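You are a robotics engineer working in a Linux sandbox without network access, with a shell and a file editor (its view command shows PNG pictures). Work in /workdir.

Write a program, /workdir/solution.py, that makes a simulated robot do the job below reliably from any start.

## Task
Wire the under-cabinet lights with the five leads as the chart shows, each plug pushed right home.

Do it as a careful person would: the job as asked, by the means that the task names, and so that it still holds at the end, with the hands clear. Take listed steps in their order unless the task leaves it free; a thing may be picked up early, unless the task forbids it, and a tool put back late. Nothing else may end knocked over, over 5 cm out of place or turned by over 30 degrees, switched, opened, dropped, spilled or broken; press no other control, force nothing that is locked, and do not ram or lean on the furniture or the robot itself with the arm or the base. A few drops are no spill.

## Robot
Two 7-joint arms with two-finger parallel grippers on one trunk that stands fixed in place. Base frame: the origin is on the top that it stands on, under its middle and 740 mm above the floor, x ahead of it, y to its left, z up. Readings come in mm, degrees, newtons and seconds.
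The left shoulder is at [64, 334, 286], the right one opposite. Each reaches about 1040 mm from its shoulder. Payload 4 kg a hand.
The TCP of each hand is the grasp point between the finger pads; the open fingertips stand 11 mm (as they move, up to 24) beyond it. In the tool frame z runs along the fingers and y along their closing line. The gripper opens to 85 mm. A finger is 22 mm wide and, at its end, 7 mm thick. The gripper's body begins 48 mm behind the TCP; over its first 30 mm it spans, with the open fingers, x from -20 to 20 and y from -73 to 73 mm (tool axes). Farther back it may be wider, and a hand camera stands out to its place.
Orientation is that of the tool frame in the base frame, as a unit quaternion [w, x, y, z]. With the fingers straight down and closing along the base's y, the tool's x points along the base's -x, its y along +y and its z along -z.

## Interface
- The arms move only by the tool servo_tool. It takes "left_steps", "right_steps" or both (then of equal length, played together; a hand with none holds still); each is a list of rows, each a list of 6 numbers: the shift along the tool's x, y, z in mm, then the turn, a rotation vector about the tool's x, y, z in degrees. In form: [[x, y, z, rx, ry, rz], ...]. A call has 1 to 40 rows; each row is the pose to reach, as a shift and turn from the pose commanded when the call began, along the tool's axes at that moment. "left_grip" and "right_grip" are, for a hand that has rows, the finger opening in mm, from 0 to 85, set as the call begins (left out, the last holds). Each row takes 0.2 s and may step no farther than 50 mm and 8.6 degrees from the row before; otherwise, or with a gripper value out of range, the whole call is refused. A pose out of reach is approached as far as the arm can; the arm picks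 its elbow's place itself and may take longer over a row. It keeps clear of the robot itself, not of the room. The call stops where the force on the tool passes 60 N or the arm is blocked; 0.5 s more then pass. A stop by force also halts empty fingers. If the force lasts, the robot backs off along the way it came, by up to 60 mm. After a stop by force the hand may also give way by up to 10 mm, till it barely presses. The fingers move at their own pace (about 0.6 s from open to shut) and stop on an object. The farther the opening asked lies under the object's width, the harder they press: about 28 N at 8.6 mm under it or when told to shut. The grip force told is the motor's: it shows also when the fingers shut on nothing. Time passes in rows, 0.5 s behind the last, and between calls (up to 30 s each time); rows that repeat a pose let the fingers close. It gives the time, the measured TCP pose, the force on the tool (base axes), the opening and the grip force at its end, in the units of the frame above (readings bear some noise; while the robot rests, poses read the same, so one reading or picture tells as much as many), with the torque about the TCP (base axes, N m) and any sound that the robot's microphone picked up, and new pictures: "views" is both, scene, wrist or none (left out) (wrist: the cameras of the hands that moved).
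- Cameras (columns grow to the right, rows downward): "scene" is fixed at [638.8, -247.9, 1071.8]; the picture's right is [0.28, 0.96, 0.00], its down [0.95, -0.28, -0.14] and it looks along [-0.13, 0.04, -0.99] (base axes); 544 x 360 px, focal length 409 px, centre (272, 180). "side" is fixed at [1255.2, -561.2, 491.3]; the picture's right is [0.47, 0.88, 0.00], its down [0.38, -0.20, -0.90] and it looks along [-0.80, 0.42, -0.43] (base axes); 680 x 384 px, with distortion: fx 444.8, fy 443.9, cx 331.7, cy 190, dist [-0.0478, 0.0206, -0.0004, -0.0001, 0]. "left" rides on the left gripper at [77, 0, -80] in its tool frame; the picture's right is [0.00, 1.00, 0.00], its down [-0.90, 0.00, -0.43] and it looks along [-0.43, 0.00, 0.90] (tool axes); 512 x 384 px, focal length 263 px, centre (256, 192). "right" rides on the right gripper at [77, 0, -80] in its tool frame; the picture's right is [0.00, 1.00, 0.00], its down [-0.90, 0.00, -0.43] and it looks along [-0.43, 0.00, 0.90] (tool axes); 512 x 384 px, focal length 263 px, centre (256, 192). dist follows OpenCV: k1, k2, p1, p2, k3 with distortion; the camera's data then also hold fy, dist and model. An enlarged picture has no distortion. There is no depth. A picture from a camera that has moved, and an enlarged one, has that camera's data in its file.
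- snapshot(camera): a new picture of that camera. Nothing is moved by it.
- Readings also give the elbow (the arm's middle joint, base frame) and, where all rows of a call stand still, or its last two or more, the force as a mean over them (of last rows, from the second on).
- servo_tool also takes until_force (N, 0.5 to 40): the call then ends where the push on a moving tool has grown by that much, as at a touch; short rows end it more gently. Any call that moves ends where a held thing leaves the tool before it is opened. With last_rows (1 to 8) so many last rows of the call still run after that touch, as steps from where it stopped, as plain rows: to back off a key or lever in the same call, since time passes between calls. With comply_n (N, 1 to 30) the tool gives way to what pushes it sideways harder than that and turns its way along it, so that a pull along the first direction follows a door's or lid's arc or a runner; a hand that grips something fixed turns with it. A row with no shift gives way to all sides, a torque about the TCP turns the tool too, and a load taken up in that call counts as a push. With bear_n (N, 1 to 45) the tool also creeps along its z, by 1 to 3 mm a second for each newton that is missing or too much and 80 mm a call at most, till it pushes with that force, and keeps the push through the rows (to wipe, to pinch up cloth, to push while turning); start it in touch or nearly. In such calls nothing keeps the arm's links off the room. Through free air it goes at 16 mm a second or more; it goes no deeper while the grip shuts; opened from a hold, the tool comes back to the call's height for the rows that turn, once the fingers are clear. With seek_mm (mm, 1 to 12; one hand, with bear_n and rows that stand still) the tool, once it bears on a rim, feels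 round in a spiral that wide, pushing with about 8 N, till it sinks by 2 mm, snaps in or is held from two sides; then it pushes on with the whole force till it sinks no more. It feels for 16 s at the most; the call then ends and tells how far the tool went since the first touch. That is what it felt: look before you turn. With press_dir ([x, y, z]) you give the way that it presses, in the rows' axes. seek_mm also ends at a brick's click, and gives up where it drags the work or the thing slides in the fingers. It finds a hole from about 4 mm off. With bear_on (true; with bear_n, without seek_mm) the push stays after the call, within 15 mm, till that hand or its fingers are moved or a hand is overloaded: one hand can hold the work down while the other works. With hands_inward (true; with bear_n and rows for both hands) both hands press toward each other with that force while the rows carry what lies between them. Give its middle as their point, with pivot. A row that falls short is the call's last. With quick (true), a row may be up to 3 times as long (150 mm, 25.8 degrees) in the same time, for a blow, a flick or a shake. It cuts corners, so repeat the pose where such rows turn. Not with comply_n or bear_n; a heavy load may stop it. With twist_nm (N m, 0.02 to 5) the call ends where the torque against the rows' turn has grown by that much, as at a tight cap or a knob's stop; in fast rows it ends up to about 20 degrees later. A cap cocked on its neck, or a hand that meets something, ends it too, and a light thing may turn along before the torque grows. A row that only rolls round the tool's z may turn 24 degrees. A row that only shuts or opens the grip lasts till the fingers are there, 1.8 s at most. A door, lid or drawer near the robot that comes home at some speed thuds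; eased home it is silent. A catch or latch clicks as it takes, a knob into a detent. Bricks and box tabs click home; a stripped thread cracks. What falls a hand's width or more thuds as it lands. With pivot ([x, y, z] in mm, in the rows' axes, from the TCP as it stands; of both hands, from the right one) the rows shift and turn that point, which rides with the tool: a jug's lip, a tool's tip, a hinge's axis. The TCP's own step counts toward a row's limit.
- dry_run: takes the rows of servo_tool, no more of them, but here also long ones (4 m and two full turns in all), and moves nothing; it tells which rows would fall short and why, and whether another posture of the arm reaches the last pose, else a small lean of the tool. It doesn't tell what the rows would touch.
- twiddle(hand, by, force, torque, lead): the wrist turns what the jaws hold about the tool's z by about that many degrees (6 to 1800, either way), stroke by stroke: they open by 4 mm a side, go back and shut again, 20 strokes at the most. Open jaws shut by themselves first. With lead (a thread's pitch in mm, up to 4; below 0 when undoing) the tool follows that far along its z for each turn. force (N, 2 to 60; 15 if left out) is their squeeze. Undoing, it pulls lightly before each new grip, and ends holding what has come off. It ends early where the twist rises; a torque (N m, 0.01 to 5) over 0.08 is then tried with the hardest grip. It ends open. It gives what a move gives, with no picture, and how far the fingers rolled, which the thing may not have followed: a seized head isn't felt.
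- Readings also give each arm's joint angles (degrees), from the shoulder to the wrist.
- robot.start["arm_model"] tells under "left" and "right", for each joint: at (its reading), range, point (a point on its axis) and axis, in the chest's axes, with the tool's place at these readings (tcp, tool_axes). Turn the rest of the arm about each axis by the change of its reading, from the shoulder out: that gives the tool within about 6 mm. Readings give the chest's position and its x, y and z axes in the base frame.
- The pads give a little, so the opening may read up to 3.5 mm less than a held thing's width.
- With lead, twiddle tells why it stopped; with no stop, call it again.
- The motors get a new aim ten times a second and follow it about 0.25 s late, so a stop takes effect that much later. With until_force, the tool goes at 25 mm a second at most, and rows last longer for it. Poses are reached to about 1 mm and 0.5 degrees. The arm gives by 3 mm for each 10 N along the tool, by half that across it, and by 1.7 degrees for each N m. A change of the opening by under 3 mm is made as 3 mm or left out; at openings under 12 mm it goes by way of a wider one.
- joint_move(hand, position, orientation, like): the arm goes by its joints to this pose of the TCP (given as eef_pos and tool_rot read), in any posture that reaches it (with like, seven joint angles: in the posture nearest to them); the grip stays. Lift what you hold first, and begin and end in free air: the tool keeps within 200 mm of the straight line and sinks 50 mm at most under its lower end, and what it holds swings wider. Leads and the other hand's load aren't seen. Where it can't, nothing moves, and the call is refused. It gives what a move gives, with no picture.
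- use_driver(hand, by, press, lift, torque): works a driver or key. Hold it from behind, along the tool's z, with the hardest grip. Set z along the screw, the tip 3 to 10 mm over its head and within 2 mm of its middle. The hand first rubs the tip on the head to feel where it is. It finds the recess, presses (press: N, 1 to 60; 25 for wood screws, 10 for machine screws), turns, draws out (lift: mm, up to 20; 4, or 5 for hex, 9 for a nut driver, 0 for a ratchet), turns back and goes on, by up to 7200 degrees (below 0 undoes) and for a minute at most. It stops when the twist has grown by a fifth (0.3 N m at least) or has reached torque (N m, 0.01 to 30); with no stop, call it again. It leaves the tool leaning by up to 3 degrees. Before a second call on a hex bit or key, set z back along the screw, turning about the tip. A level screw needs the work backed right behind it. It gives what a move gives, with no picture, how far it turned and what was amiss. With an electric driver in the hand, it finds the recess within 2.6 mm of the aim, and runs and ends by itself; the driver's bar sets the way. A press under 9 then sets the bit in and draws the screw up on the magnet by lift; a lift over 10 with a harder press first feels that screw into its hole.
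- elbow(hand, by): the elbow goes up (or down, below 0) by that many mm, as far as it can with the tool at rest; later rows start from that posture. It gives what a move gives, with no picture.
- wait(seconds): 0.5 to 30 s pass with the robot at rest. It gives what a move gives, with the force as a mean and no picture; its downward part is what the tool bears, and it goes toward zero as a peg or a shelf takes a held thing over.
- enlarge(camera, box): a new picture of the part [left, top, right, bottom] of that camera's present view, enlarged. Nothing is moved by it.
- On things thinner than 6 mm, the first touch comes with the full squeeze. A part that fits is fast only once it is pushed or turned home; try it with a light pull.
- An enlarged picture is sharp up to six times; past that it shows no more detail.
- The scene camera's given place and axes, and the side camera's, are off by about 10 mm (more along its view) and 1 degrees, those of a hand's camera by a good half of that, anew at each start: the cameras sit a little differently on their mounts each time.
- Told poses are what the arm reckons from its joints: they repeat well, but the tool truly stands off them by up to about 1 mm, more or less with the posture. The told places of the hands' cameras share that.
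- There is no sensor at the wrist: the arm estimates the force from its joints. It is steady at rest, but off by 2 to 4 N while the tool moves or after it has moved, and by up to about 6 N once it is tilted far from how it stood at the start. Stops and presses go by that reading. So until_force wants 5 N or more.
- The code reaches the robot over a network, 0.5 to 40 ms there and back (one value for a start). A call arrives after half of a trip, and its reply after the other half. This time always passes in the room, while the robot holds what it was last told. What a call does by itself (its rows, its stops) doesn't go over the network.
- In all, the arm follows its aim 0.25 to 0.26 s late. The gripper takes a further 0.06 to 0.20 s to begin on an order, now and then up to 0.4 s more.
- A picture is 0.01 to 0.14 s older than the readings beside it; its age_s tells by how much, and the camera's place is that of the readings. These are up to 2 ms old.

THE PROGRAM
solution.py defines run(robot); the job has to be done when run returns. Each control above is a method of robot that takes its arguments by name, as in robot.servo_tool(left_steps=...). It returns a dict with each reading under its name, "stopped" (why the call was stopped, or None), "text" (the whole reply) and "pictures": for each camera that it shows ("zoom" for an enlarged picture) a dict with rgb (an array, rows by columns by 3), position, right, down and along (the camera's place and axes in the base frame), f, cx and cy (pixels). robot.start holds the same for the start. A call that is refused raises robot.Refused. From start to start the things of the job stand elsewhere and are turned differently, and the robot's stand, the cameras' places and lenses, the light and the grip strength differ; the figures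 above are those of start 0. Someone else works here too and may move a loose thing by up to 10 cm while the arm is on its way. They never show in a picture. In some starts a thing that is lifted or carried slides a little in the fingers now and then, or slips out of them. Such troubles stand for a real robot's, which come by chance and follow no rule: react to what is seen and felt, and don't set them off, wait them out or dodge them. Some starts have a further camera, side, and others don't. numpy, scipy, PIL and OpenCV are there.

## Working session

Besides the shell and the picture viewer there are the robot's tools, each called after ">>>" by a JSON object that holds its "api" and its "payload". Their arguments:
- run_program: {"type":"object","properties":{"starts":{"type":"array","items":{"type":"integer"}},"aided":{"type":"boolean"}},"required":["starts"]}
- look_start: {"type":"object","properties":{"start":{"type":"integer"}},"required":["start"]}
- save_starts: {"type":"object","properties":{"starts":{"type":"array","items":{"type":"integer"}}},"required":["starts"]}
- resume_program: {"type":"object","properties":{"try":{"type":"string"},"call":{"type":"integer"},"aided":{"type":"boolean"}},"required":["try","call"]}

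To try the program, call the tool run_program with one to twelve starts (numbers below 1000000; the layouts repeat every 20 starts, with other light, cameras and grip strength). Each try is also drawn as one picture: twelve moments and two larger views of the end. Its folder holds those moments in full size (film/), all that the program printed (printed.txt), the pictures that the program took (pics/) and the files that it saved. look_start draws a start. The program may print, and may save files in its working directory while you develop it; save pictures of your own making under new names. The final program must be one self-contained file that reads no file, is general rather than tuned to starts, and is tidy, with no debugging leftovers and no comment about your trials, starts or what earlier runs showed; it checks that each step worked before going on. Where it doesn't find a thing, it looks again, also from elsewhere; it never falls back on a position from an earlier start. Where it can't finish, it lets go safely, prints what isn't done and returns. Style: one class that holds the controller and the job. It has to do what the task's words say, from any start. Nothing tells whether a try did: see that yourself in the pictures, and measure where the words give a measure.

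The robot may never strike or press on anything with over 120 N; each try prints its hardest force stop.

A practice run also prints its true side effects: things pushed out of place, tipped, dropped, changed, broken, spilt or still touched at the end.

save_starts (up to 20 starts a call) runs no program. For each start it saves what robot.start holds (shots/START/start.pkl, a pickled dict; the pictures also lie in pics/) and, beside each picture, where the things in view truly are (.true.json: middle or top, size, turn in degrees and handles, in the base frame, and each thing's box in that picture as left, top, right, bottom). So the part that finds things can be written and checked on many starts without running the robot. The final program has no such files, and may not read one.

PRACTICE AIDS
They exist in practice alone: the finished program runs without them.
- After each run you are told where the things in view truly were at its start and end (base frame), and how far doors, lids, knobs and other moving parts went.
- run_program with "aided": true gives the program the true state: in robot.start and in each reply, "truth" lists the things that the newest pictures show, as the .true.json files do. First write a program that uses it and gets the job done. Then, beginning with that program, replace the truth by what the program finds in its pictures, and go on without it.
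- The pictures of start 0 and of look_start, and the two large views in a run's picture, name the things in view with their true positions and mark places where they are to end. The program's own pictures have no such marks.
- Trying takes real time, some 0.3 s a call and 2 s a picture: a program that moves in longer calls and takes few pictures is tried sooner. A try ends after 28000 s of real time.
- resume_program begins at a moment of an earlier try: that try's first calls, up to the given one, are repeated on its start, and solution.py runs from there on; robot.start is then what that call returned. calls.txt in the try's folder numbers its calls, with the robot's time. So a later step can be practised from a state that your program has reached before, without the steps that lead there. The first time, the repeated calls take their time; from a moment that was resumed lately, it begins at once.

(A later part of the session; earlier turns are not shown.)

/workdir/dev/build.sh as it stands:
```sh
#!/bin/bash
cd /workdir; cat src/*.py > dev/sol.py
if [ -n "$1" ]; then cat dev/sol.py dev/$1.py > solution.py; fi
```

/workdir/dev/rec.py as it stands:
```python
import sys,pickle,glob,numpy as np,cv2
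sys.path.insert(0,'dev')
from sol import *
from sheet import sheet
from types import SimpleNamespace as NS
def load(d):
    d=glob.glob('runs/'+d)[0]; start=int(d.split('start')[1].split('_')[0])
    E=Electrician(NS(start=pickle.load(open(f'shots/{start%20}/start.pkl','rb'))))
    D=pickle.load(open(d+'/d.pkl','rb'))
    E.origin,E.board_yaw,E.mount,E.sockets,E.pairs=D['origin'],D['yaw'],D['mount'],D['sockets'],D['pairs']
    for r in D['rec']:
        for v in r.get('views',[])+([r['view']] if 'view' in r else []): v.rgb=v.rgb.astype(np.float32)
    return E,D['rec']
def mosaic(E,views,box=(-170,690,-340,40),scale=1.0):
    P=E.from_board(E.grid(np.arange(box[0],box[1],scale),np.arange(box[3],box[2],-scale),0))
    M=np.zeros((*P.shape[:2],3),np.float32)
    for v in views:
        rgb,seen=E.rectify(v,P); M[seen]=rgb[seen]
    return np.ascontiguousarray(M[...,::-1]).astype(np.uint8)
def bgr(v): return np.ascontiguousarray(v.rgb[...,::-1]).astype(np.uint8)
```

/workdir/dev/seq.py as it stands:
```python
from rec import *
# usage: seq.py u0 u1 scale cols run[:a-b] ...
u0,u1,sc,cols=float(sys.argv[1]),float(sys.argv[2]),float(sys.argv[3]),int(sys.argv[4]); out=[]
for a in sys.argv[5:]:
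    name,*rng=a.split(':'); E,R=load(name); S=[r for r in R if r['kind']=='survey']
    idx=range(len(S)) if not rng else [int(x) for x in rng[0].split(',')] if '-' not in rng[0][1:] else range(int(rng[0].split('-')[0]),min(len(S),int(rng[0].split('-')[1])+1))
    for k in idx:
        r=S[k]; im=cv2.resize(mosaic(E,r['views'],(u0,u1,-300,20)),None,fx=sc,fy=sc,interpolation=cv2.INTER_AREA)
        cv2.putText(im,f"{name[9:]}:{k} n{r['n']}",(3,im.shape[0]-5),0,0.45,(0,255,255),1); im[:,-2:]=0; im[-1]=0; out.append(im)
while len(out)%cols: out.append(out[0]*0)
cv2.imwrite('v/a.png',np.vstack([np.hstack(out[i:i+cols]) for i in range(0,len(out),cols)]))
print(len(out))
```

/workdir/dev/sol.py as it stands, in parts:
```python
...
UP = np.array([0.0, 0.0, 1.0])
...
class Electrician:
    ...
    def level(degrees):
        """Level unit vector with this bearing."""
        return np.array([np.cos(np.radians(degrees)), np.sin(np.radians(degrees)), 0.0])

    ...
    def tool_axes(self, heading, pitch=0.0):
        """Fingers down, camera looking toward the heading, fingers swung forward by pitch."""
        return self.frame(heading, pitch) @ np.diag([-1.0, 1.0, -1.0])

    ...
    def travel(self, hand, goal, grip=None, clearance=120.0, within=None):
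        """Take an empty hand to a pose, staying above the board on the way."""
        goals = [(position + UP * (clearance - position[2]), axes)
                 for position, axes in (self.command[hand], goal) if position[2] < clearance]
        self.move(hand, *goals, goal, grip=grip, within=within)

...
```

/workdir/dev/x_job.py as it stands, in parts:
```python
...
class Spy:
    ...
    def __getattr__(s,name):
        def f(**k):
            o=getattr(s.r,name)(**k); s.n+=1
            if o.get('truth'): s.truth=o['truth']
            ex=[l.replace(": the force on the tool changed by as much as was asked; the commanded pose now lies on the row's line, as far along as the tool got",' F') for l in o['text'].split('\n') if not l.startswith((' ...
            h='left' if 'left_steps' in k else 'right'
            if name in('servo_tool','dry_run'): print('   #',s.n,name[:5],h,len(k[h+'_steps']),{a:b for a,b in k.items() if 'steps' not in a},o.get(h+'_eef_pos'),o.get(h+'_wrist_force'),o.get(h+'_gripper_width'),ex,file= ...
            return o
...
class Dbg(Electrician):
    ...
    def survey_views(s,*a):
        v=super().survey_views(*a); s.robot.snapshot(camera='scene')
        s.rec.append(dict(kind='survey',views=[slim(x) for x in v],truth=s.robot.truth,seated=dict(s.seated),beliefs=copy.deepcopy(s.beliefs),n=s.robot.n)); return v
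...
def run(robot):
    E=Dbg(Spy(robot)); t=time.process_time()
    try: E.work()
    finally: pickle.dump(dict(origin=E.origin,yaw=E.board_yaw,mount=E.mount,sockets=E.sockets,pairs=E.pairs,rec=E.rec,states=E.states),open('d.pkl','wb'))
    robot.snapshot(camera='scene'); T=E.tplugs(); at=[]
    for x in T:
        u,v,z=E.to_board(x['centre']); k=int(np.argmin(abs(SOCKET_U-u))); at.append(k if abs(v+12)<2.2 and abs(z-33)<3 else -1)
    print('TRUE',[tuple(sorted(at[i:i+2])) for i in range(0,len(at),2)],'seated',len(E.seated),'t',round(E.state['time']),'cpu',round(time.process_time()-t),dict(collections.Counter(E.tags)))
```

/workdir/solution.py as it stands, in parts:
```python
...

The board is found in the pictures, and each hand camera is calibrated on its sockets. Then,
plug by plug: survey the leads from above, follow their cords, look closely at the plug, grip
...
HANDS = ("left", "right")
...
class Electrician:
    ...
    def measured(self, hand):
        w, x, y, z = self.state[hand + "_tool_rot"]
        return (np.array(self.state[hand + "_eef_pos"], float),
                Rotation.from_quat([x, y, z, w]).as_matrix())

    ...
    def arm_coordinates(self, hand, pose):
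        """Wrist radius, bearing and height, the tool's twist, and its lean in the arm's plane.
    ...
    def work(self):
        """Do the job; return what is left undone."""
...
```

```bash
cd /workdir && python3 dev/anom.py '014_start41' | cut -c1-165 | head -70
```

```text
== runs/014_start41
  PICK left red [-60, -78] flip False > 0
      HAND 264 pre true-model [ 0.4  0.1 -0.8] dyaw 0 tilt 93 w 12.9
  PICK right white [582, -127] flip False most 30
      PUT [452, -123]
  PICK right white [524, -134] flip False most 30
      PUT [412, -155]
      SURVEY 350 looks 4 pairs ok True margin 9999 min score 0.39 err 140
  PICK right white [396, -296] flip False
      HOVER 353 right white [394, -297] -7 score 0.43 err [-141.5    0.5   -0.5] -175 tilt 90 clutter 0 0
      SETBACK 356 the fingers shut on 2 mm, not on a plug
      SURVEY 374 looks 2 pairs ok True margin 9999 min score 0.39 err 58
  PICK right white [402, -214] flip False
      HOVER 378 right white [402, -222] 173 score 0.40 err [66.6 -0.9 -0.5] 9 tilt 90 clutter 0 0
      HOVER 380 right white [402, -227] 171 score 0.43 err [71.1  1.3 -0.5] 7 tilt 90 clutter 0 0
      SETBACK 383 the fingers shut on 3 mm, not on a plug
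      SURVEY 402 looks 2 pairs ok True margin 9999 min score 0.42 err 137
  PICK right white [394, -292] flip False
      HOVER 406 right white [393, -303] 177 score 0.38 err [147.4 -12.3  -0.5] 15 tilt 90 clutter 0 0
      SETBACK 406 the white plug is no longer where it was
      SURVEY 423 looks 2 pairs ok True margin 9999 min score 0.46 err 139
      TUG 430 white [389, -293] True [398, -265]
      SETBACK 443 the fingers don't get down
      SETBACK 456 the fingers don't get down
      TUG 475 white [481, -82] True [470, -118]
  PICK right white [517, -140] flip False most 30
      HAND 492 grip true-model [0.4 0.2 1.6] dyaw -179 tilt 90 w 13.2
      PUT [452, -179]
      SETBACK 507 the fingers don't get down
      TUG 524 white [478, -170] True [433, -259]
      TUG 541 white [439, -224] True [348, -233]
      TUG 558 white [360, -205] True [259, -214]
      TUG 575 white [263, -206] True [187, -222]
      TUG 592 white [168, -221] True [78, -246]
      TUG 610 white [75, -236] True [0, -251]
      TUG 630 white [-9, -234] True [-133, -162]
  PICK right white [16, -280] flip False most 30
      HAND 649 grip true-model [-0.5  0.1  1.5] dyaw 180 tilt 96 w 13.2
      PUT [68, -211]
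         # 654 ser['heard: thud, thud']
      SURVEY 689 looks 4 pairs ok True margin 9999 min score 0.33 err 127
  PICK right white [373, -109] flip False
      HOVER 692 right white [370, -109] -6 score 0.40 err [-95.8 -15.2 -26.5] -6 tilt 90 clutter 26 26
      SETBACK 692 something lies too close to the white plug
      SURVEY 724 looks 4 pairs ok True margin 9999 min score 0.32 err 124
  PICK right white [303, -132] flip False
      HOVER 727 right white [304, -135] 21 score 0.40 err [-118.7   36.7  -26.5] 20 tilt 90 clutter 53 88
      SETBACK 727 something lies too close to the white plug
      SETBACK 767 not all plugs are to be seen
      SURVEY 799 looks 4 pairs ok True margin 9999 min score 0.34 err 124
         # 808 ser['stops so far: 1', 'stopped in row 2 (right hand): the arm was blocked; the commanded pose is now the measured one']
      SETBACK 808 the right arm stopped in row 2 (right hand): the arm was blocked; the commanded pose is now the measured one
         # 810 ser['stops so far: 2', 'stopped in row 5 (right hand): the arm was blocked; the commanded pose is now the measured one']
      SURVEY 842 looks 4 pairs ok True margin 9999 min score 0.33 err 106
  PICK right white [306, -113] flip True
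      HOVER 845 right white [305, -122] -116 score 0.41 err [ 56.8 -95.1 -26.5] -116 tilt 90 clutter 46 70
      HOVER 847 right white [305, -121] -117 score 0.42 err [ 57.5 -93.9 -26.5] -117 tilt 90 clutter 50 73
      SETBACK 847 something lies too close to the white plug
      SURVEY 879 looks 4 pairs ok True margin 9999 min score 0.32 err 106
  PICK right white [359, -107] flip False
      HOVER 882 right white [368, -115] 117 score 0.40 err [ 44.7  92.9 -26.5] 117 tilt 90 clutter 36 59
      HOVER 884 right white [372, -110] 121 score 0.41 err [ 44.3  88.  -26.5] 120 tilt 90 clutter 23 46
      SETBACK 884 something lies too close to the white plug
      SETBACK 924 not all plugs are to be seen
      SURVEY 956 looks 4 pairs ok True margin 9999 min score 0.33 err 107
      TUG 963 white [306, -114] True [279, -101]
         # 968 ser['stops so far: 3, the hardest at 72 N', 'stopped in row 3 (right hand): the force on the tool passed its limit at 72 N (the readings are from afte
      SETBACK 968 the right arm stopped in row 3 (right hand): the force on the tool passed its limit at 72 N (the readings are from after the stop); the commanded p
         # 969 ser['heard: pop', 'stops so far: 4, the hardest at 72 N', 'stopped in row 3 (right hand): the force on the tool passed its limit at 71 N (the readings
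      SETBACK 969 the right arm stopped in row 3 (right hand): the force on the tool passed its limit at 71 N (the readings are from after the stop); the commanded p
```

```bash
cd /workdir && python3 dev/seq.py 100 640 0.54 6 014_start41:7-24 014_start45:5-16 && echo ok
```

```text
30
ok
```

View /workdir/v/a.png

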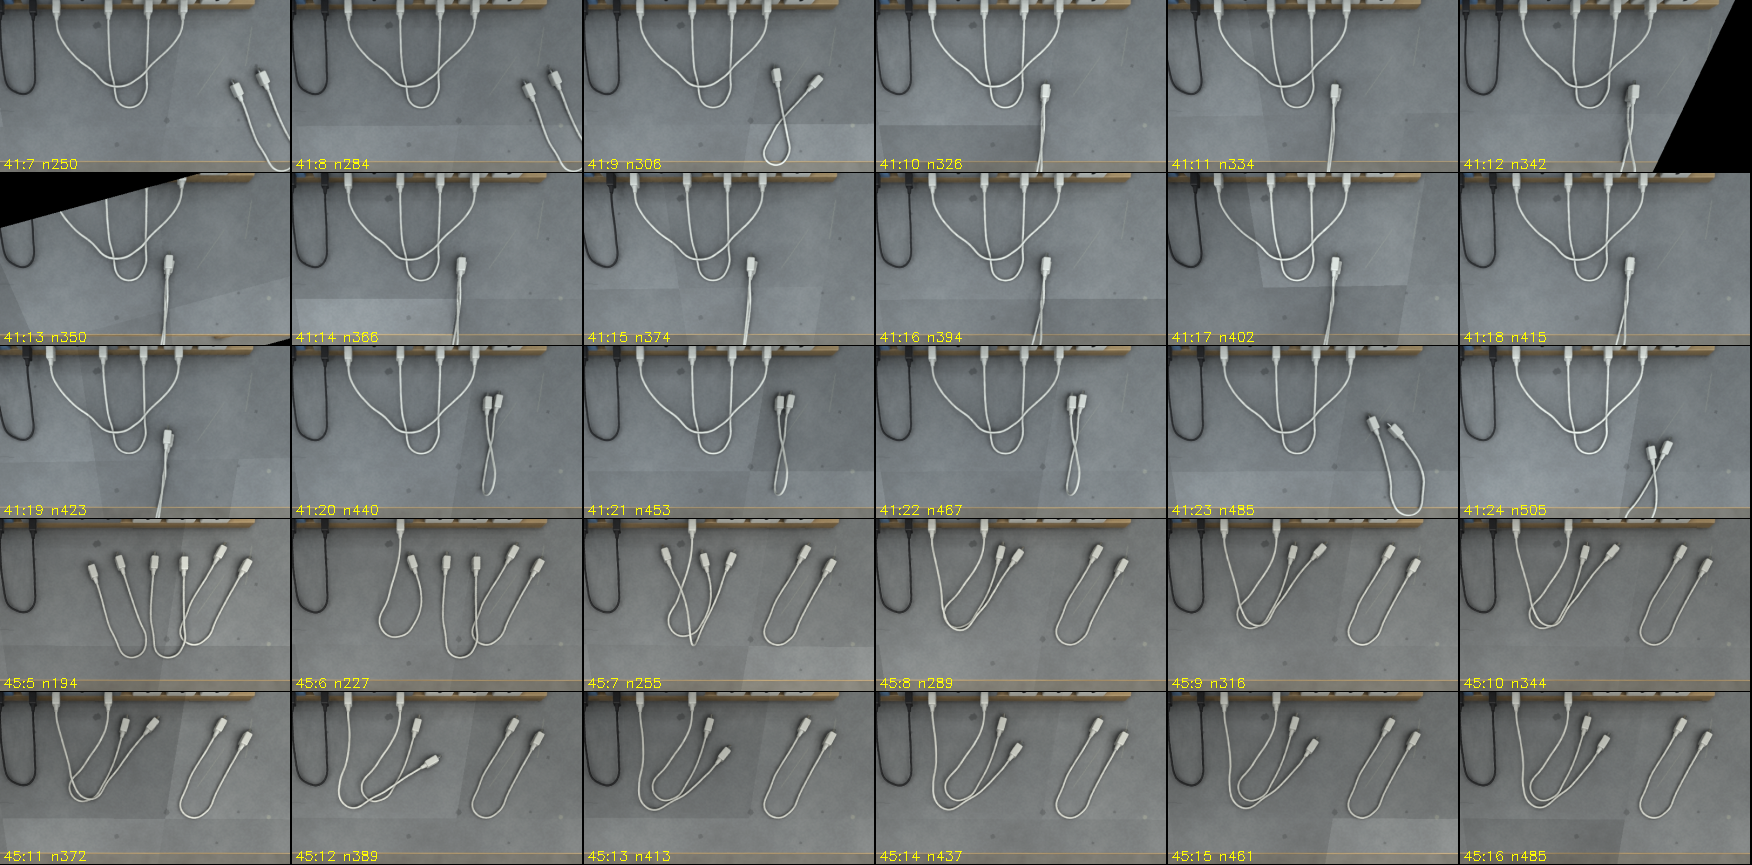

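```bash
cd /workdir && grep -E '^   # (80[0-9]|810|95[7-9]|96[0-9]) ' runs/014_start41/log.txt | cut -c1-135; python3 dev/anom.py '014_start42' | cut -c1-150 | head -42; grep -B7 'hand on something' runs/014_start42/log.txt | head -8| cut -c1-130
```

```text
   # 800 servo right 18 {'right_grip': 21.0} [692.8, -197.6, 88.4] [-0.1, 1.5, -1.4] 20.7 []
   # 801 servo right 14 {'until_force': 8} [692.1, -197.2, 24.8] [0.6, 1.2, 0.6] 20.7 []
   # 802 servo right 4 {'right_grip': 0.0} [692.1, -197.2, 24.8] [0.6, 1.2, 0.7] 1.7 []
   # 803 servo right 3 {'until_force': 8} [692.4, -197.4, 31.7] [-0.8, 0.7, -1.7] 1.7 []
   # 804 servo right 11 {'until_force': 10} [740.2, -195.5, 31.7] [-2.2, 1.8, -2.4] 1.7 ['stopped in row 7 (right hand) F']
   # 805 servo right 4 {'right_grip': 21.0} [741.7, -197.9, 31.6] [1.6, -1.7, -1.6] 20.4 []
   # 806 servo right 5 {} [734.1, -191.9, 72.5] [-3.0, 6.1, -12.7] 21.6 []
   # 807 servo right 2 {} [734.7, -195.1, 71.7] [-4.6, 10.5, -12.6] 22.1 []
   # 808 servo right 2 {} [734.1, -193.8, 67.7] [-1.0, 1.9, -4.7] 20.7 ['stops so far: 1', 'stopped in row 2 (right hand): the arm was 
   # 809 servo right 4 {'right_grip': 21.0} [734.1, -193.4, 68.2] [-2.1, 3.1, -5.4] 20.7 ['stops so far: 1']
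   # 810 servo right 5 {} [723.5, -193.1, 85.1] [-0.1, 1.4, -0.4] 20.4 ['stops so far: 2', 'stopped in row 5 (right hand): the arm was 
   # 957 servo right 10 {'right_grip': 21.0} [578.4, -211.5, 87.9] [-0.3, 1.1, -1.2] 20.4 ['stops so far: 2']
   # 958 servo right 14 {'until_force': 8} [578.4, -211.6, 24.2] [-0.1, 0.8, 0.5] 20.7 ['stops so far: 2']
   # 959 servo right 4 {'right_grip': 0.0} [578.4, -211.6, 24.1] [-0.4, 0.4, -0.7] 2.0 ['stops so far: 2']
   # 960 servo right 3 {'until_force': 8} [578.4, -212.2, 31.4] [-1.6, 0.8, -3.0] 2.0 ['stops so far: 2']
   # 961 servo right 11 {'until_force': 10} [507.3, -211.4, 32.6] [2.3, 2.2, -0.2] 2.0 ['stops so far: 2', 'stopped in row 9 (right han
   # 962 servo right 4 {'right_grip': 21.0} [505.1, -212.7, 31.3] [1.7, 0.3, -2.3] 20.7 ['stops so far: 2']
   # 963 servo right 5 {} [505.5, -212.7, 80.7] [0.9, 2.3, -3.4] 21.3 ['stops so far: 2']
   # 964 servo right 4 {'right_grip': 21.0} [505.6, -212.8, 80.7] [1.1, 2.3, -3.3] 21.3 ['stops so far: 2']
   # 965 servo right 5 {} [504.3, -205.5, 122.4] [4.7, 13.2, -21.5] 22.4 ['stops so far: 2']
   # 966 servo right 2 {} [504.5, -208.7, 126.2] [6.4, 21.4, -31.3] 23.2 ['stops so far: 2']
   # 967 servo right 2 {} [505.3, -210.3, 128.1] [6.6, 23.1, -36.0] 23.5 ['stops so far: 2']
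   # 968 servo right 14 {'right_grip': 21.0} [505.0, -206.9, 132.1] [3.4, 6.0, -16.5] 34.4 ['stops so far: 3, the hardest at 72 N', 'st
   # 969 servo right 14 {'right_grip': 21.0} [508.8, -208.8, 152.3] [0.2, -0.8, -2.5] 34.7 ['heard: pop', 'stops so far: 4, the hardest
== runs/014_start42
  PICK left red [-35, -139] flip False
      HOVER 228 left red [-34, -142] 74 score 0.98 err [ 0.4  0.6 -0.5] 0 tilt 90 clutter 11 11
  PICK right white [546, -131] flip False most 30
      PUT [444, -99]
  PICK right white [492, -119] flip False most 30
      PUT [412, -51]
      SURVEY 301 looks 1 pairs ok True margin 321 min score 0.47 err 18
  PICK right white [411, -75] flip False
      HOVER 304 right white [408, -78] 9 score 0.55 err [-14.9   1.7  -0.5] -12 tilt 90 clutter 17 17
      HAND 308 grip true-model [15.9 -1.5  0.5] dyaw 168 tilt 90 w 13.6
  PICK right white [411, -75] flip False > 5
         # 316 ser['stops so far: 1', 'stopped in row 4 (right hand): the arm was blocked (hand on something outside); the commanded pose is now the m
      SETBACK 316 the right arm stopped in row 4 (right hand): the arm was blocked (hand on something outside); the commanded pose is now the measured
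      PUT [408, -78]
      TUG 337 white [261, -29] True [304, -193]
      SURVEY 347 looks 1 pairs ok True margin 95 min score 0.4 err 90
  PICK right white [308, -113] flip True most 30
      HOVER 352 right white [305, -125] -170 score 0.51 err [97.4 16.8 -1.5] -14 tilt 83 clutter 0 0
      HOVER 354 right white [305, -123] -170 score 0.50 err [95.7 17.  -1.5] -14 tilt 83 clutter 0 0
      SETBACK 357 the fingers shut on 2 mm, not on a plug
      SURVEY 367 looks 1 pairs ok True margin 63 min score 0.44 err 10
      TUG 374 white [211, -34] True [224, -59]
      SURVEY 384 looks 1 pairs ok False margin 12 min score 0.4 err 96
  PICK right white [310, -118] flip True
      HOVER 387 right white [306, -129] -171 score 0.50 err [102.7  18.3  -1.5] -14 tilt 84 clutter 0 0
      HOVER 389 right white [305, -127] -172 score 0.48 err [100.7  19.6  -1.5] -14 tilt 84 clutter 0 0
      SETBACK 392 the fingers shut on 2 mm, not on a plug
      SURVEY 402 looks 1 pairs ok True margin 14 min score 0.39 err 14
      TUG 409 white [245, -17] True [250, -56]
      SURVEY 419 looks 1 pairs ok False margin 174 min score 0.39 err 75
      TUG 426 white [301, -115] True [310, -142]
      SURVEY 471 looks 1 pairs ok True margin 9999 min score 0.42 err 9
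      TUG 478 white [276, -27] True [247, -126]
      TUG 495 white [243, -110] True [260, -170]
      TUG 512 white [283, -193] True [323, -237]
  PICK right white [339, -198] flip False
      HAND 529 grip true-model [-0.4  0.1  1.5] dyaw -180 tilt 97 w 13.3
  PICK right white [339, -198] flip False > 5
      HAND 535 pre true-model [-0.8  0.3  1. ] dyaw -180 tilt 97 w 13.3
      PUSH True calls 17 depth/side/up [10.3 -0.  -3. ] ang 0.7
  PICK right white [263, -221] flip False
INSERT 5
   # 310 servo right 16 {'until_force': np.float64(6.0)} [551.1, -150.1, 76.7] [1.2, -1.7, -1.1] 13.6 []
   # 311 servo right 3 {'until_force': np.float64(6.0)} [551.4, -150.0, 56.5] [0.5, -3.4, 1.1] 13.6 []
   # 312 servo right 2 {} [551.4, -150.0, 56.5] [0.3, -3.4, 1.2] 13.6 []
   # 313 servo right 4 {} [551.4, -149.5, 56.2] [-1.8, -16.6, 3.6] 13.6 []
   # 314 servo right 4 {} [550.9, -149.5, 56.1] [-2.8, -29.7, 5.7] 13.6 []
   # 315 servo right 4 {} [551.1, -149.2, 55.1] [-0.7, -36.1, 4.1] 13.9 []
   # 316 servo right 4 {} [549.2, -148.7, 55.6] [1.2, -3.2, -0.8] 13.9 ['stops so far: 1', 'stopped in row 4 (right hand): the arm
```

```bash
cd /workdir && python3 dev/anom.py '014_start45' | cut -c1-130 | head -14;  python3 dev/anom.py '014_start43' | cut -c1-130; python3 dev/anom.py '014_start57' | cut -c1-130;  python3 dev/anom.py '014_start59' | cut -c1-130 | head -50
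```

```text
== runs/014_start45
      SURVEY 34 looks 1 pairs ok True margin 10 min score 0.56 err 2
      SURVEY 67 looks 1 pairs ok True margin 9 min score 0.54 err 2
      SURVEY 99 looks 1 pairs ok True margin 9 min score 0.55 err 2
      SURVEY 132 looks 1 pairs ok True margin 9 min score 0.55 err 2
      SURVEY 164 looks 1 pairs ok True margin 9 min score 0.56 err 2
  PICK right white [434, -69] flip True most 30
      PUT [436, -67]
  PICK left white [437, -66] flip False most 30
      PUT [252, -51]
  PICK right white [252, -50] flip False
      HAND 262 grip true-model [-0.1  0.1  1.5] dyaw 92 tilt 85 w 13.3
  PICK right white [252, -50] flip False > 4
      HAND 268 pre true-model [0.7 0.3 0.6] dyaw 89 tilt 85 w 12.9
== runs/014_start43
  PICK left red [-47, -102] flip False
      HOVER 70 left red [-47, -102] 56 score 0.93 err [-0.1  0.6 -0.5] 1 tilt 90 clutter 13 13
  PICK left white [373, -67] flip False > 6
      SEEK
== runs/014_start57
  PICK left red [-50, -152] flip False
      HOVER 131 left red [-52, -156] 81 score 0.96 err [ 0.2  0.5 -0.5] 0 tilt 90 clutter 15 15
  PICK left red [-50, -152] flip False > 0
      HAND 141 pre true-model [-0.6 -0.1 -0.5] dyaw 0 tilt 93 w 13.3
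  PICK right white [307, -72] flip False most 30
      PUT [268, -163]
  PICK right white [293, -116] flip False most 30
      HOVER 284 right white [292, -118] 58 score 0.85 err [ 0.4 -0.5 -0.5] 0 tilt 90 clutter 23 47
      SETBACK 284 something lies too close to the white plug
  PICK right white [271, -90] flip False most 30
      HOVER 326 right white [270, -93] 46 score 0.84 err [ 0.4  0.1 -0.5] 0 tilt 90 clutter 18 114
      PUT [220, -131]
  PICK right white [299, -144] flip True most 30
      HOVER 349 right white [298, -146] -68 score 0.84 err [-0.2  0.9 -0.5] 0 tilt 90 clutter 13 13
      PUT [284, -131]
      TUG 376 white [292, -119] True [273, -140]
  PICK right white [278, -213] flip True most 30
      PUT [260, -211]
== runs/014_start59
  PICK left red [-67, -161] flip False
      HOVER 70 left red [-65, -162] 85 score 0.96 err [-0.6  0.1 -0.5] 0 tilt 90 clutter 12 12
  PICK right white [386, -19] flip False most 30
      SETBACK 230 something lies too close to the white plug
      SURVEY 270 looks 1 pairs ok True margin 275 min score 0.39 err 116
  PICK right white [387, -136] flip False
      HOVER 273 right white [391, -126] 5 score 0.50 err [-106.8    6.3   -1.5] 6 tilt 83 clutter 0 0
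      HOVER 275 right white [391, -127] 5 score 0.51 err [-106.9    6.4   -1.5] 6 tilt 83 clutter 0 0
      SETBACK 278 the fingers shut on 3 mm, not on a plug
  PICK right white [587, -157] flip False most 30
      SETBACK 294 the fingers shut on 0 mm, not on a plug
  PICK right white [596, -156] flip False most 30
      PUT [436, -99]
  PICK right white [533, -140] flip False most 30
      HOVER 329 right white [533, -140] -61 score 0.68 err [ 0.5 -0.9 -0.5] 0 tilt 90 clutter 14 14
      PUT [436, -51]
      SURVEY 412 looks 5 pairs ok False margin 18 min score 0.4 err 91
  PICK right white [386, -141] flip True most 30
      HOVER 417 right white [390, -131] -160 score 0.44 err [ 71.6 -34.7  -5.5] 150 tilt 65 clutter 0 0
      HOVER 419 right white [390, -131] -160 score 0.45 err [ 71.6 -35.1  -5.5] 150 tilt 65 clutter 0 0
      SETBACK 422 the fingers shut on 3 mm, not on a plug
      SURVEY 456 looks 4 pairs ok False margin 12 min score 0.4 err 87
      TUG 463 white [386, -138] True [393, -125]
  PICK right white [397, -48] flip False most 30
      HOVER 476 right white [396, -51] 45 score 0.87 err [-0.4  0.9 -4.5] -1 tilt 67 clutter 17 44
      HAND 480 grip true-model [1.8 0.3 4.5] dyaw 1 tilt 65 w 13.1
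      PUT [340, -59]
  PICK right white [335, -54] flip False
      HOVER 498 right white [335, -56] 48 score 0.95 err [ 0.   0.7 -2.5] 0 tilt 77 clutter 0 0
      HAND 502 grip true-model [-0.7  0.1  2.5] dyaw -1 tilt 77 w 12.7
  PICK right white [335, -54] flip False > 4
      HAND 508 pre true-model [-0.6 -0.3  2.2] dyaw 0 tilt 77 w 12.7
         # 525 ser['stops so far: 1', 'stopped in row 2 (right hand): the arm was blocked; the commanded pose is now the measured 
      PUSH False calls 18 depth/side/up [ 7.1 -0.1  1.3] ang 0.3
      SETBACK 528 the plug does not go home
      PUT [335, -56]
      GAP 4 None
  PICK right white [335, -53] flip False most 30
      HOVER 563 right white [335, -56] 47 score 0.95 err [-0.4  1.  -3.5] 0 tilt 74 clutter 0 0
      HAND 567 grip true-model [-0.2 -0.2  3.5] dyaw 0 tilt 74 w 12.7
      PUT [260, -51]
      SURVEY 582 looks 1 pairs ok True margin 91 min score 0.41 err 85
  PICK right white [384, -107] flip False
      HOVER 585 right white [384, -107] 149 score 0.42 err [61.4 58.3 -1.5] 135 tilt 83 clutter 43 81
      SETBACK 585 something lies too close to the white plug
      TUG 600 white [368, -19] True [417, -179]
  PICK right white [376, -56] flip True most 30
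      HOVER 615 right white [374, -67] -160 score 0.48 err [ 7.8 -4.8 -1.5] -170 tilt 83 clutter 66 66
      HOVER 617 right white [375, -67] -160 score 0.47 err [ 8.5 -4.7 -1.5] -170 tilt 83 clutter 55 55
```

```bash
cd /workdir && awk '/SURVEY 194/,/SURVEY 227/' runs/014_start45/log.txt | cut -c1-330 | head -9;  awk '/SURVEY 316/,/PICK/' runs/014_start45/log.txt | cut -c1-330 | head; grep -c 'fall short' runs/014_*/log.txt; python3 - <<'EOF'
import pickle,numpy as np
for s in (0,5,1,2,3):
    S=pickle.load(open(f'/workdir/shots/{s}/start.pkl','rb')); m=S['arm_model']['right']; print(s,S['chest position'],np.round(m['point'][1]),np.round(m['range']).tolist())
EOF
```

```text
SURVEY 194 looks 1 pairs ok True margin 40 min score 0.56 err 2
   # 195 dry_r right 5 {} None None None ['every row is in reach']
PICK right white [272, -80] flip False most 0
   # 196 servo right 11 {'right_grip': 21.0} [553.3, -131.8, 106.9] [0.0, -0.7, -1.2] 20.6 []
HOVER 197 right white [271, -81] 18 score 0.96 err [ 0.3 -0.7 -0.5] -1 tilt 90 clutter 0 0
   # 198 servo right 3 {'right_grip': 21.0} [572.5, -195.2, 89.0] [1.0, -0.9, -1.0] 20.6 []
   # 199 servo right 14 {'until_force': 8} [573.4, -195.7, 25.2] [0.7, 0.3, -0.4] 20.6 []
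   # 200 servo right 4 {'right_grip': 0.0} [573.3, -195.6, 25.0] [0.7, 0.3, -0.2] 12.9 []
HAND 201 grip true-model [ 0.3 -0.2  0.5] dyaw 0 tilt 90 w 12.9
SURVEY 316 looks 1 pairs ok True margin 27 min score 0.53 err 2
   # 317 dry_r right 5 {} None None None ['right hand would fall short: row 5 (row 5: joint 1 at its end (1 is at the shoulder); short by 25.0 mm and 16.0 degrees; another posture of the arm reaches the last pose)']
   # 318 dry_r right 9 {} None None None ['right hand would fall short: row 9 (row 9: joint 1 at its end (1 is at the shoulder); short by 25.0 mm and 16.0 degrees; another posture of the arm reaches the last pose)']
   # 319 dry_r right 3 {} None None None ['every row is in reach']
PICK right white [378, -42] flip False most 30
runs/014_start41/log.txt:0
runs/014_start42/log.txt:2
runs/014_start43/log.txt:0
runs/014_start45/log.txt:54
runs/014_start57/log.txt:2
runs/014_start59/log.txt:5
0 [-0.1, 0.1, 285.8] [  62. -335.    0.] [[-175.0, 175.0], [-126.0, 126.0], [-175.0, 175.0], [2.0, 145.0], [-175.0, 175.0], [-117.0, 117.0], [-175.0, 175.0]]
5 [-0.1, 0.1, 285.7] [  61. -335.    0.] [[-175.0, 175.0], [-126.0, 126.0], [-175.0, 175.0], [2.0, 145.0], [-175.0, 175.0], [-117.0, 117.0], [-175.0, 175.0]]
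1 [0.1, -0.0, 285.8] [  62. -335.    0.] [[-175.0, 175.0], [-126.0, 126.0], [-175.0, 175.0], [2.0, 145.0], [-175.0, 175.0], [-117.0, 117.0], [-175.0, 175.0]]
2 [-0.0, 0.1, 285.8] [  62. -335.    0.] [[-175.0, 175.0], [-126.0, 126.0], [-175.0, 175.0], [2.0, 145.0], [-175.0, 175.0], [-117.0, 117.0], [-175.0, 175.0]]
3 [-0.0, 0.1, 285.7] [  64. -334.    0.] [[-175.0, 175.0], [-126.0, 126.0], [-175.0, 175.0], [2.0, 145.0], [-175.0, 175.0], [-117.0, 117.0], [-175.0, 175.0]]
```

```bash
cd /workdir && cat > dev/mkres.py <<'EOF'
# usage: mkres.py run n [script]; resume at the last saved state <= n
import sys,pickle,base64,zlib,glob,os,json,numpy as np
run,n=sys.argv[1],int(sys.argv[2]); D=pickle.load(open(f'runs/{run}/d.pkl','rb')); start=int(run.split('start')[1].split('_')[0])
k=max(x for x in D['states'] if x<=n); st=D['states'][k]
if 'start' in D: S=D['start']
else:
    S=pickle.load(open(f'shots/{start%20}/start.pkl','rb')); S={a:b for a,b in S.items() if a not in('truth',)}
    S['pictures']={h:dict({a:np.array(b) for a,b in json.load(open(f'runs/{run}/pics/000_{h}.json')).items()},rgb=np.zeros((384,512,3),np.uint8)) for h in('left','right')}
blob=base64.b64encode(zlib.compress(pickle.dumps((S,st)))).decode()
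os.system('dev/build.sh x_job')
body=open(f'dev/{sys.argv[3]}.py').read() if len(sys.argv)>3 else 'def test(E): E.work()\n'
src=open('solution.py').read().replace("    E=Dbg(Spy(robot)); t=time.process_time()\n    try: E.work()",
f"""    import base64,zlib
    S,st=pickle.loads(zlib.decompress(base64.b64decode('{blob}')))
    R=Spy(robot); R.start=S; R.n={k}; E=Dbg(R); E.__dict__.update(st); E.state=robot.start; t=time.process_time()
    try: test(E)""")
open('solution.py','w').write(src+'\n'+body); print('resume at',k,sorted(D['states']))
EOF
python3 - <<'EOF'
p='/workdir/dev/x_job.py'; s=open(p).read()
s=s.replace("o.get(h+'_gripper_width'),ex,file","o.get(h+'_gripper_width'),ex,'J',np.round(o.get(h+'_joint angles',[])).astype(int).tolist(),file")
s=s.replace("if name in('servo_tool','dry_run'):","if name in('joint_move','elbow'): print('NOTE',name,np.round(o[k['hand']+'_joint angles']).tolist(),ex,file=s.log,flush=True)\n            if name in('servo_tool','dry_run'):")
s=s.replace("states=E.states)","states=E.states,start=dict(E.robot.start,truth=None,pictures={h:dict(p,rgb=p['rgb']*0) for h,p in E.robot.start['pictures'].items() if h in HANDS}))")
open(p,'w').write(s)
EOF
cat > dev/r_j.py <<'EOF'
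def test(E):
    J=lambda t:print(t,[np.round(E.state[h+'_joint angles']).astype(int).tolist() for h in HANDS],E.state['right_elbow'],E.state['time'])
    J('now'); E.survey_views('right'); J('survey')
    h='right'; P,R=E.measured(h); az=E.arm_coordinates(h,(P,R))[1]
    print(az,[ (np.round(a,2).tolist()) for a in E.robot.start['arm_model'][h]['axis']],E.robot.start['arm_model'][h]['at'])
    j=np.array(E.state[h+'_joint angles'])
    for sgn in (-1,1):
        like=[sgn*az,30,0,j[3],0,abs(j[5]),j[6]]
        try:
            E.state=E.robot.joint_move(hand=h,position=E.state[h+'_eef_pos'].tolist(),orientation=list(map(float,E.state[h+'_tool_rot'])),like=[float(x) for x in like]); J('jm'); print(E.state['text'][-200:])
        except E.robot.Refused as e: print('refused',e)
EOF
python3 dev/mkres.py 014_start45 315 r_j
```

```text
resume at 308 [26, 59, 91, 123, 155, 185, 219, 246, 281, 308, 336, 364, 381, 404, 429, 453, 477, 494, 517, 542, 566, 590, 615, 632, 656, 680, 697, 730, 754, 779, 803, 827, 846, 863, 887, 911, 935, 959, 983, 1007]
```

>>> {"api": "resume_program", "payload": {"try": "014_start45", "call": 308, "aided": true}}

```text
start 45: the program crashed; ended at 396 s after 8 calls; force stops 0; side effects: none; picture: runs/015_start45/film.png
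truly, at the start (base frame, mm): red lead middle [210.0, -336.0, 3.0]; red plug middle [231.0, -247.0, 7.0], turned -30.0 degrees; red plug middle [276.0, -273.0, 7.0], turned -30.0 degrees; black lead middle [353.0, -283.0, 3.0]; black plug middle [343.0, -192.0, 7.0], turned -11.0 degrees; black plug middle [394.0, -202.0, 7.0], turned -11.0 degrees; white lead middle [628.0, -279.0, 3.0]; white plug middle [571.0, -192.0, 7.0], turned 19.0 degrees; white plug middle [620.0, -175.0, 7.0], turned 19.0 degrees; white lead middle [700.0, -278.0, 3.0]; white plug middle [682.0, -176.0, 7.0], turned -5.0 degrees; white plug middle [734.0, -180.0, 7.0], turned -5.0 degrees; white lead middle [778.0, -258.0, 3.0]; white plug middle [803.0, -157.0, 7.0], turned -28.0 degrees; white plug middle [848.0, -181.0, 7.0], turned -28.0 degrees; wiring chart middle [528.0, 296.0, 133.0], turned 0.0 degrees
truly, at the end (base frame, mm): red lead middle [333.0, -208.0, 18.0]; red plug middle [300.0, -123.0, 33.0], turned 0.0 degrees; red plug middle [365.0, -122.0, 33.0], turned 0.0 degrees; black lead middle [438.0, -208.0, 18.0]; black plug middle [409.0, -122.0, 33.0], turned 0.0 degrees; black plug middle [466.0, -122.0, 33.0], turned 0.0 degrees; white lead middle [576.0, -230.0, 10.0]; white plug middle [596.0, -122.0, 33.0], turned 0.0 degrees; white plug middle [628.0, -157.0, 7.0], turned -15.0 degrees; white lead middle [570.0, -227.0, 17.0]; white plug middle [677.0, -153.0, 7.0], turned 138.0 degrees; white plug middle [506.0, -123.0, 34.0], turned 93.0 degrees; white lead middle [778.0, -258.0, 3.0]; white plug middle [803.0, -157.0, 7.0], turned -28.0 degrees; white plug middle [848.0, -181.0, 7.0], turned -28.0 degrees; wiring chart middle [528.0, 296.0, 133.0],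 turned 0.0 degrees
now [[34, 2, -1, 82, 0, 96, 55], [170, -70, 105, 55, 66, 89, -133]] [451.1, -383.0, 432.9] 393.5
survey [[34, 2, -1, 82, 0, 96, 55], [171, -54, 98, 37, 59, 108, -122]] [394.0, -372.0, 539.0] 395.6
10.645762848493163 [[0.0, 0.0, 1.0], [-0.14, 0.99, 0.0], [-0.51, -0.07, -0.86], [0.54, 0.75, -0.39], [-0.74, 0.64, 0.19], [0.65, 0.76, 0.0], [-0.0, -0.0, 1.0]] [7.92, 31.13, 48.36, 80.18, -23.24, 78.87, -139.31]
Traceback (most recent call last):
  File "solution.py", line 1562, in run
    try: test(E)
         ~~~~^^^
  File "solution.py", line 1578, in test
    E.state=E.robot.joint_move(hand=h,position=E.state[h+'_eef_pos'].tolist(),orientation=list(map(float,E.state[h+'_tool_rot'])),like=[float(x) for x in like]); J('jm'); print(E.state['text'][-200:])
                                               ^^^^^^^^^^^^^^^^^^^^^^^^^^^^
AttributeError: 'list' object has no attribute 'tolist'
```

```bash
cd /workdir && cat > dev/r_j.py <<'EOF'
def test(E):
    J=lambda t:print(t,np.round(E.state['right_joint angles']).astype(int).tolist(),E.state['right_elbow'],E.state['right_eef_pos'],E.state['time'])
    E.survey_views('right'); J('survey')
    h='right'; P,R=E.measured(h); co=E.arm_coordinates(h,(P,R)); az=co[1]
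    like=[az,25,0,60,0,90,E.arm[h].roll_sign*(co[3]-180)]; print(np.round(like))
    try:
        E.state=E.robot.joint_move(hand=h,position=list(E.state[h+'_eef_pos']),orientation=list(E.state[h+'_tool_rot']),like=[float(x) for x in like]); J('jm'); print(E.state['text'][-150:])
    except E.robot.Refused as e: print('refused',e)
    E.command[h]=E.measured(h)
    for r,z in((400,330),(420,300),(450,330)):
        sh=E.arm[h].shoulder; E.travel(h,(sh+r*E.level(-50)+UP*(z-sh[2]),E.tool_axes(90))); J((r,z))
    print(E.arm[h])
EOF
python3 dev/mkres.py 014_start45 315 r_j >/dev/null
```

```text
(no output)
```

>>> {"api": "resume_program", "payload": {"try": "014_start45", "call": 308, "aided": true}}

```text
start 45: the program ran to its end; ended at 412 s after 13 calls; force stops 0; side effects: none; picture: runs/016_start45/film.png
truly, at the start (base frame, mm): red lead middle [210.0, -336.0, 3.0]; red plug middle [231.0, -247.0, 7.0], turned -30.0 degrees; red plug middle [276.0, -273.0, 7.0], turned -30.0 degrees; black lead middle [353.0, -283.0, 3.0]; black plug middle [343.0, -192.0, 7.0], turned -11.0 degrees; black plug middle [394.0, -202.0, 7.0], turned -11.0 degrees; white lead middle [628.0, -279.0, 3.0]; white plug middle [571.0, -192.0, 7.0], turned 19.0 degrees; white plug middle [620.0, -175.0, 7.0], turned 19.0 degrees; white lead middle [700.0, -278.0, 3.0]; white plug middle [682.0, -176.0, 7.0], turned -5.0 degrees; white plug middle [734.0, -180.0, 7.0], turned -5.0 degrees; white lead middle [778.0, -258.0, 3.0]; white plug middle [803.0, -157.0, 7.0], turned -28.0 degrees; white plug middle [848.0, -181.0, 7.0], turned -28.0 degrees; wiring chart middle [528.0, 296.0, 133.0], turned 0.0 degrees
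truly, at the end (base frame, mm): red lead middle [333.0, -208.0, 18.0]; red plug middle [300.0, -123.0, 33.0], turned 0.0 degrees; red plug middle [365.0, -122.0, 33.0], turned 0.0 degrees; black lead middle [438.0, -208.0, 18.0]; black plug middle [409.0, -122.0, 33.0], turned 0.0 degrees; black plug middle [466.0, -122.0, 33.0], turned 0.0 degrees; white lead middle [576.0, -230.0, 10.0]; white plug middle [596.0, -122.0, 33.0], turned 0.0 degrees; white plug middle [628.0, -157.0, 7.0], turned -15.0 degrees; white lead middle [570.0, -227.0, 17.0]; white plug middle [677.0, -153.0, 7.0], turned 138.0 degrees; white plug middle [506.0, -123.0, 34.0], turned 93.0 degrees; white lead middle [778.0, -258.0, 3.0]; white plug middle [803.0, -157.0, 7.0], turned -28.0 degrees; white plug middle [848.0, -181.0, 7.0], turned -28.0 degrees; wiring chart middle [528.0, 296.0, 133.0], turned 0.0 degrees
survey [171, -54, 97, 36, 60, 109, -122] [395.0, -370.0, 538.0] [658.1, -196.5, 364.9] 395.6
[  11.   25.    0.   60.    0.   90. -101.]
jm [13, 42, 8, 35, -9, 99, -99] [334.1, -272.0, 600.1] [657.9, -196.3, 364.5] 405.7
4, 98.6, -99.2]
right_elbow: [334.1, -272.0, 600.1]
chest position: [0.0, -0.1, 286.0]
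chest axes: [[1.0, 0.0, 0.0], [0.0, 1.0, 0.0], [0.0, 0.0, 1.0]]
(400, 330) [-37, 12, 17, 88, -4, 80, -36] [130.9, -390.0, 696.1] [316.9, -636.9, 331.7] 410.0
(420, 300) [-37, 16, 17, 89, -4, 75, -36] [152.0, -406.1, 688.9] [330.6, -651.8, 299.5] 410.9
(450, 330) [-38, 20, 18, 79, -5, 82, -35] [168.9, -421.9, 682.2] [349.6, -674.9, 329.1] 412.0
namespace(shoulder=array([  60. , -330.1,  286. ]), upper=np.float64(420.83288844860976), fore=np.float64(314.4771692826047), tool=np.float64(309.5002584813137), roll_sign=np.float64(1.0))
TRUE [(0, 1), (2, 3), (-1, 6), (-1, 4), (-1, -1)] seated 6 t 412 cpu 0 {}
```

```bash
cd /workdir && python3 dev/seq.py 100 640 0.54 6 014_start57:4-15 014_start59:4-15 014_start42:8-13 && grep -hE '^(PICK|INSERT|PUT|TUG|SETBACK)' runs/014_start57/log.txt | grep -v 'PICK.*\(red\|black\)' | sed 's/ flip False//;s/ most 0//;s/PICK //;s/white //' | tr '\n' ';' | cut -c1-900
```

```text
30
INSERT 3;INSERT 2;INSERT 1;INSERT 0;right [361, -146];INSERT 7;right [307, -72] most 30;PUT [268, -163];right [259, -54];INSERT 4;right [447, -43];INSERT 9;right [293, -116] most 30;SETBACK 284 something lies too close to the plug;right [394, -50];INSERT 5;right [271, -90] most 30;PUT [220, -131];right [299, -144] flip True most 30;PUT [284, -131];TUG 376 [292, -119] True [273, -140];right [278, -213] flip True most 30;PUT [260, -211];right [263, -201];INSERT 8;right [239, -267];INSERT 6;
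```

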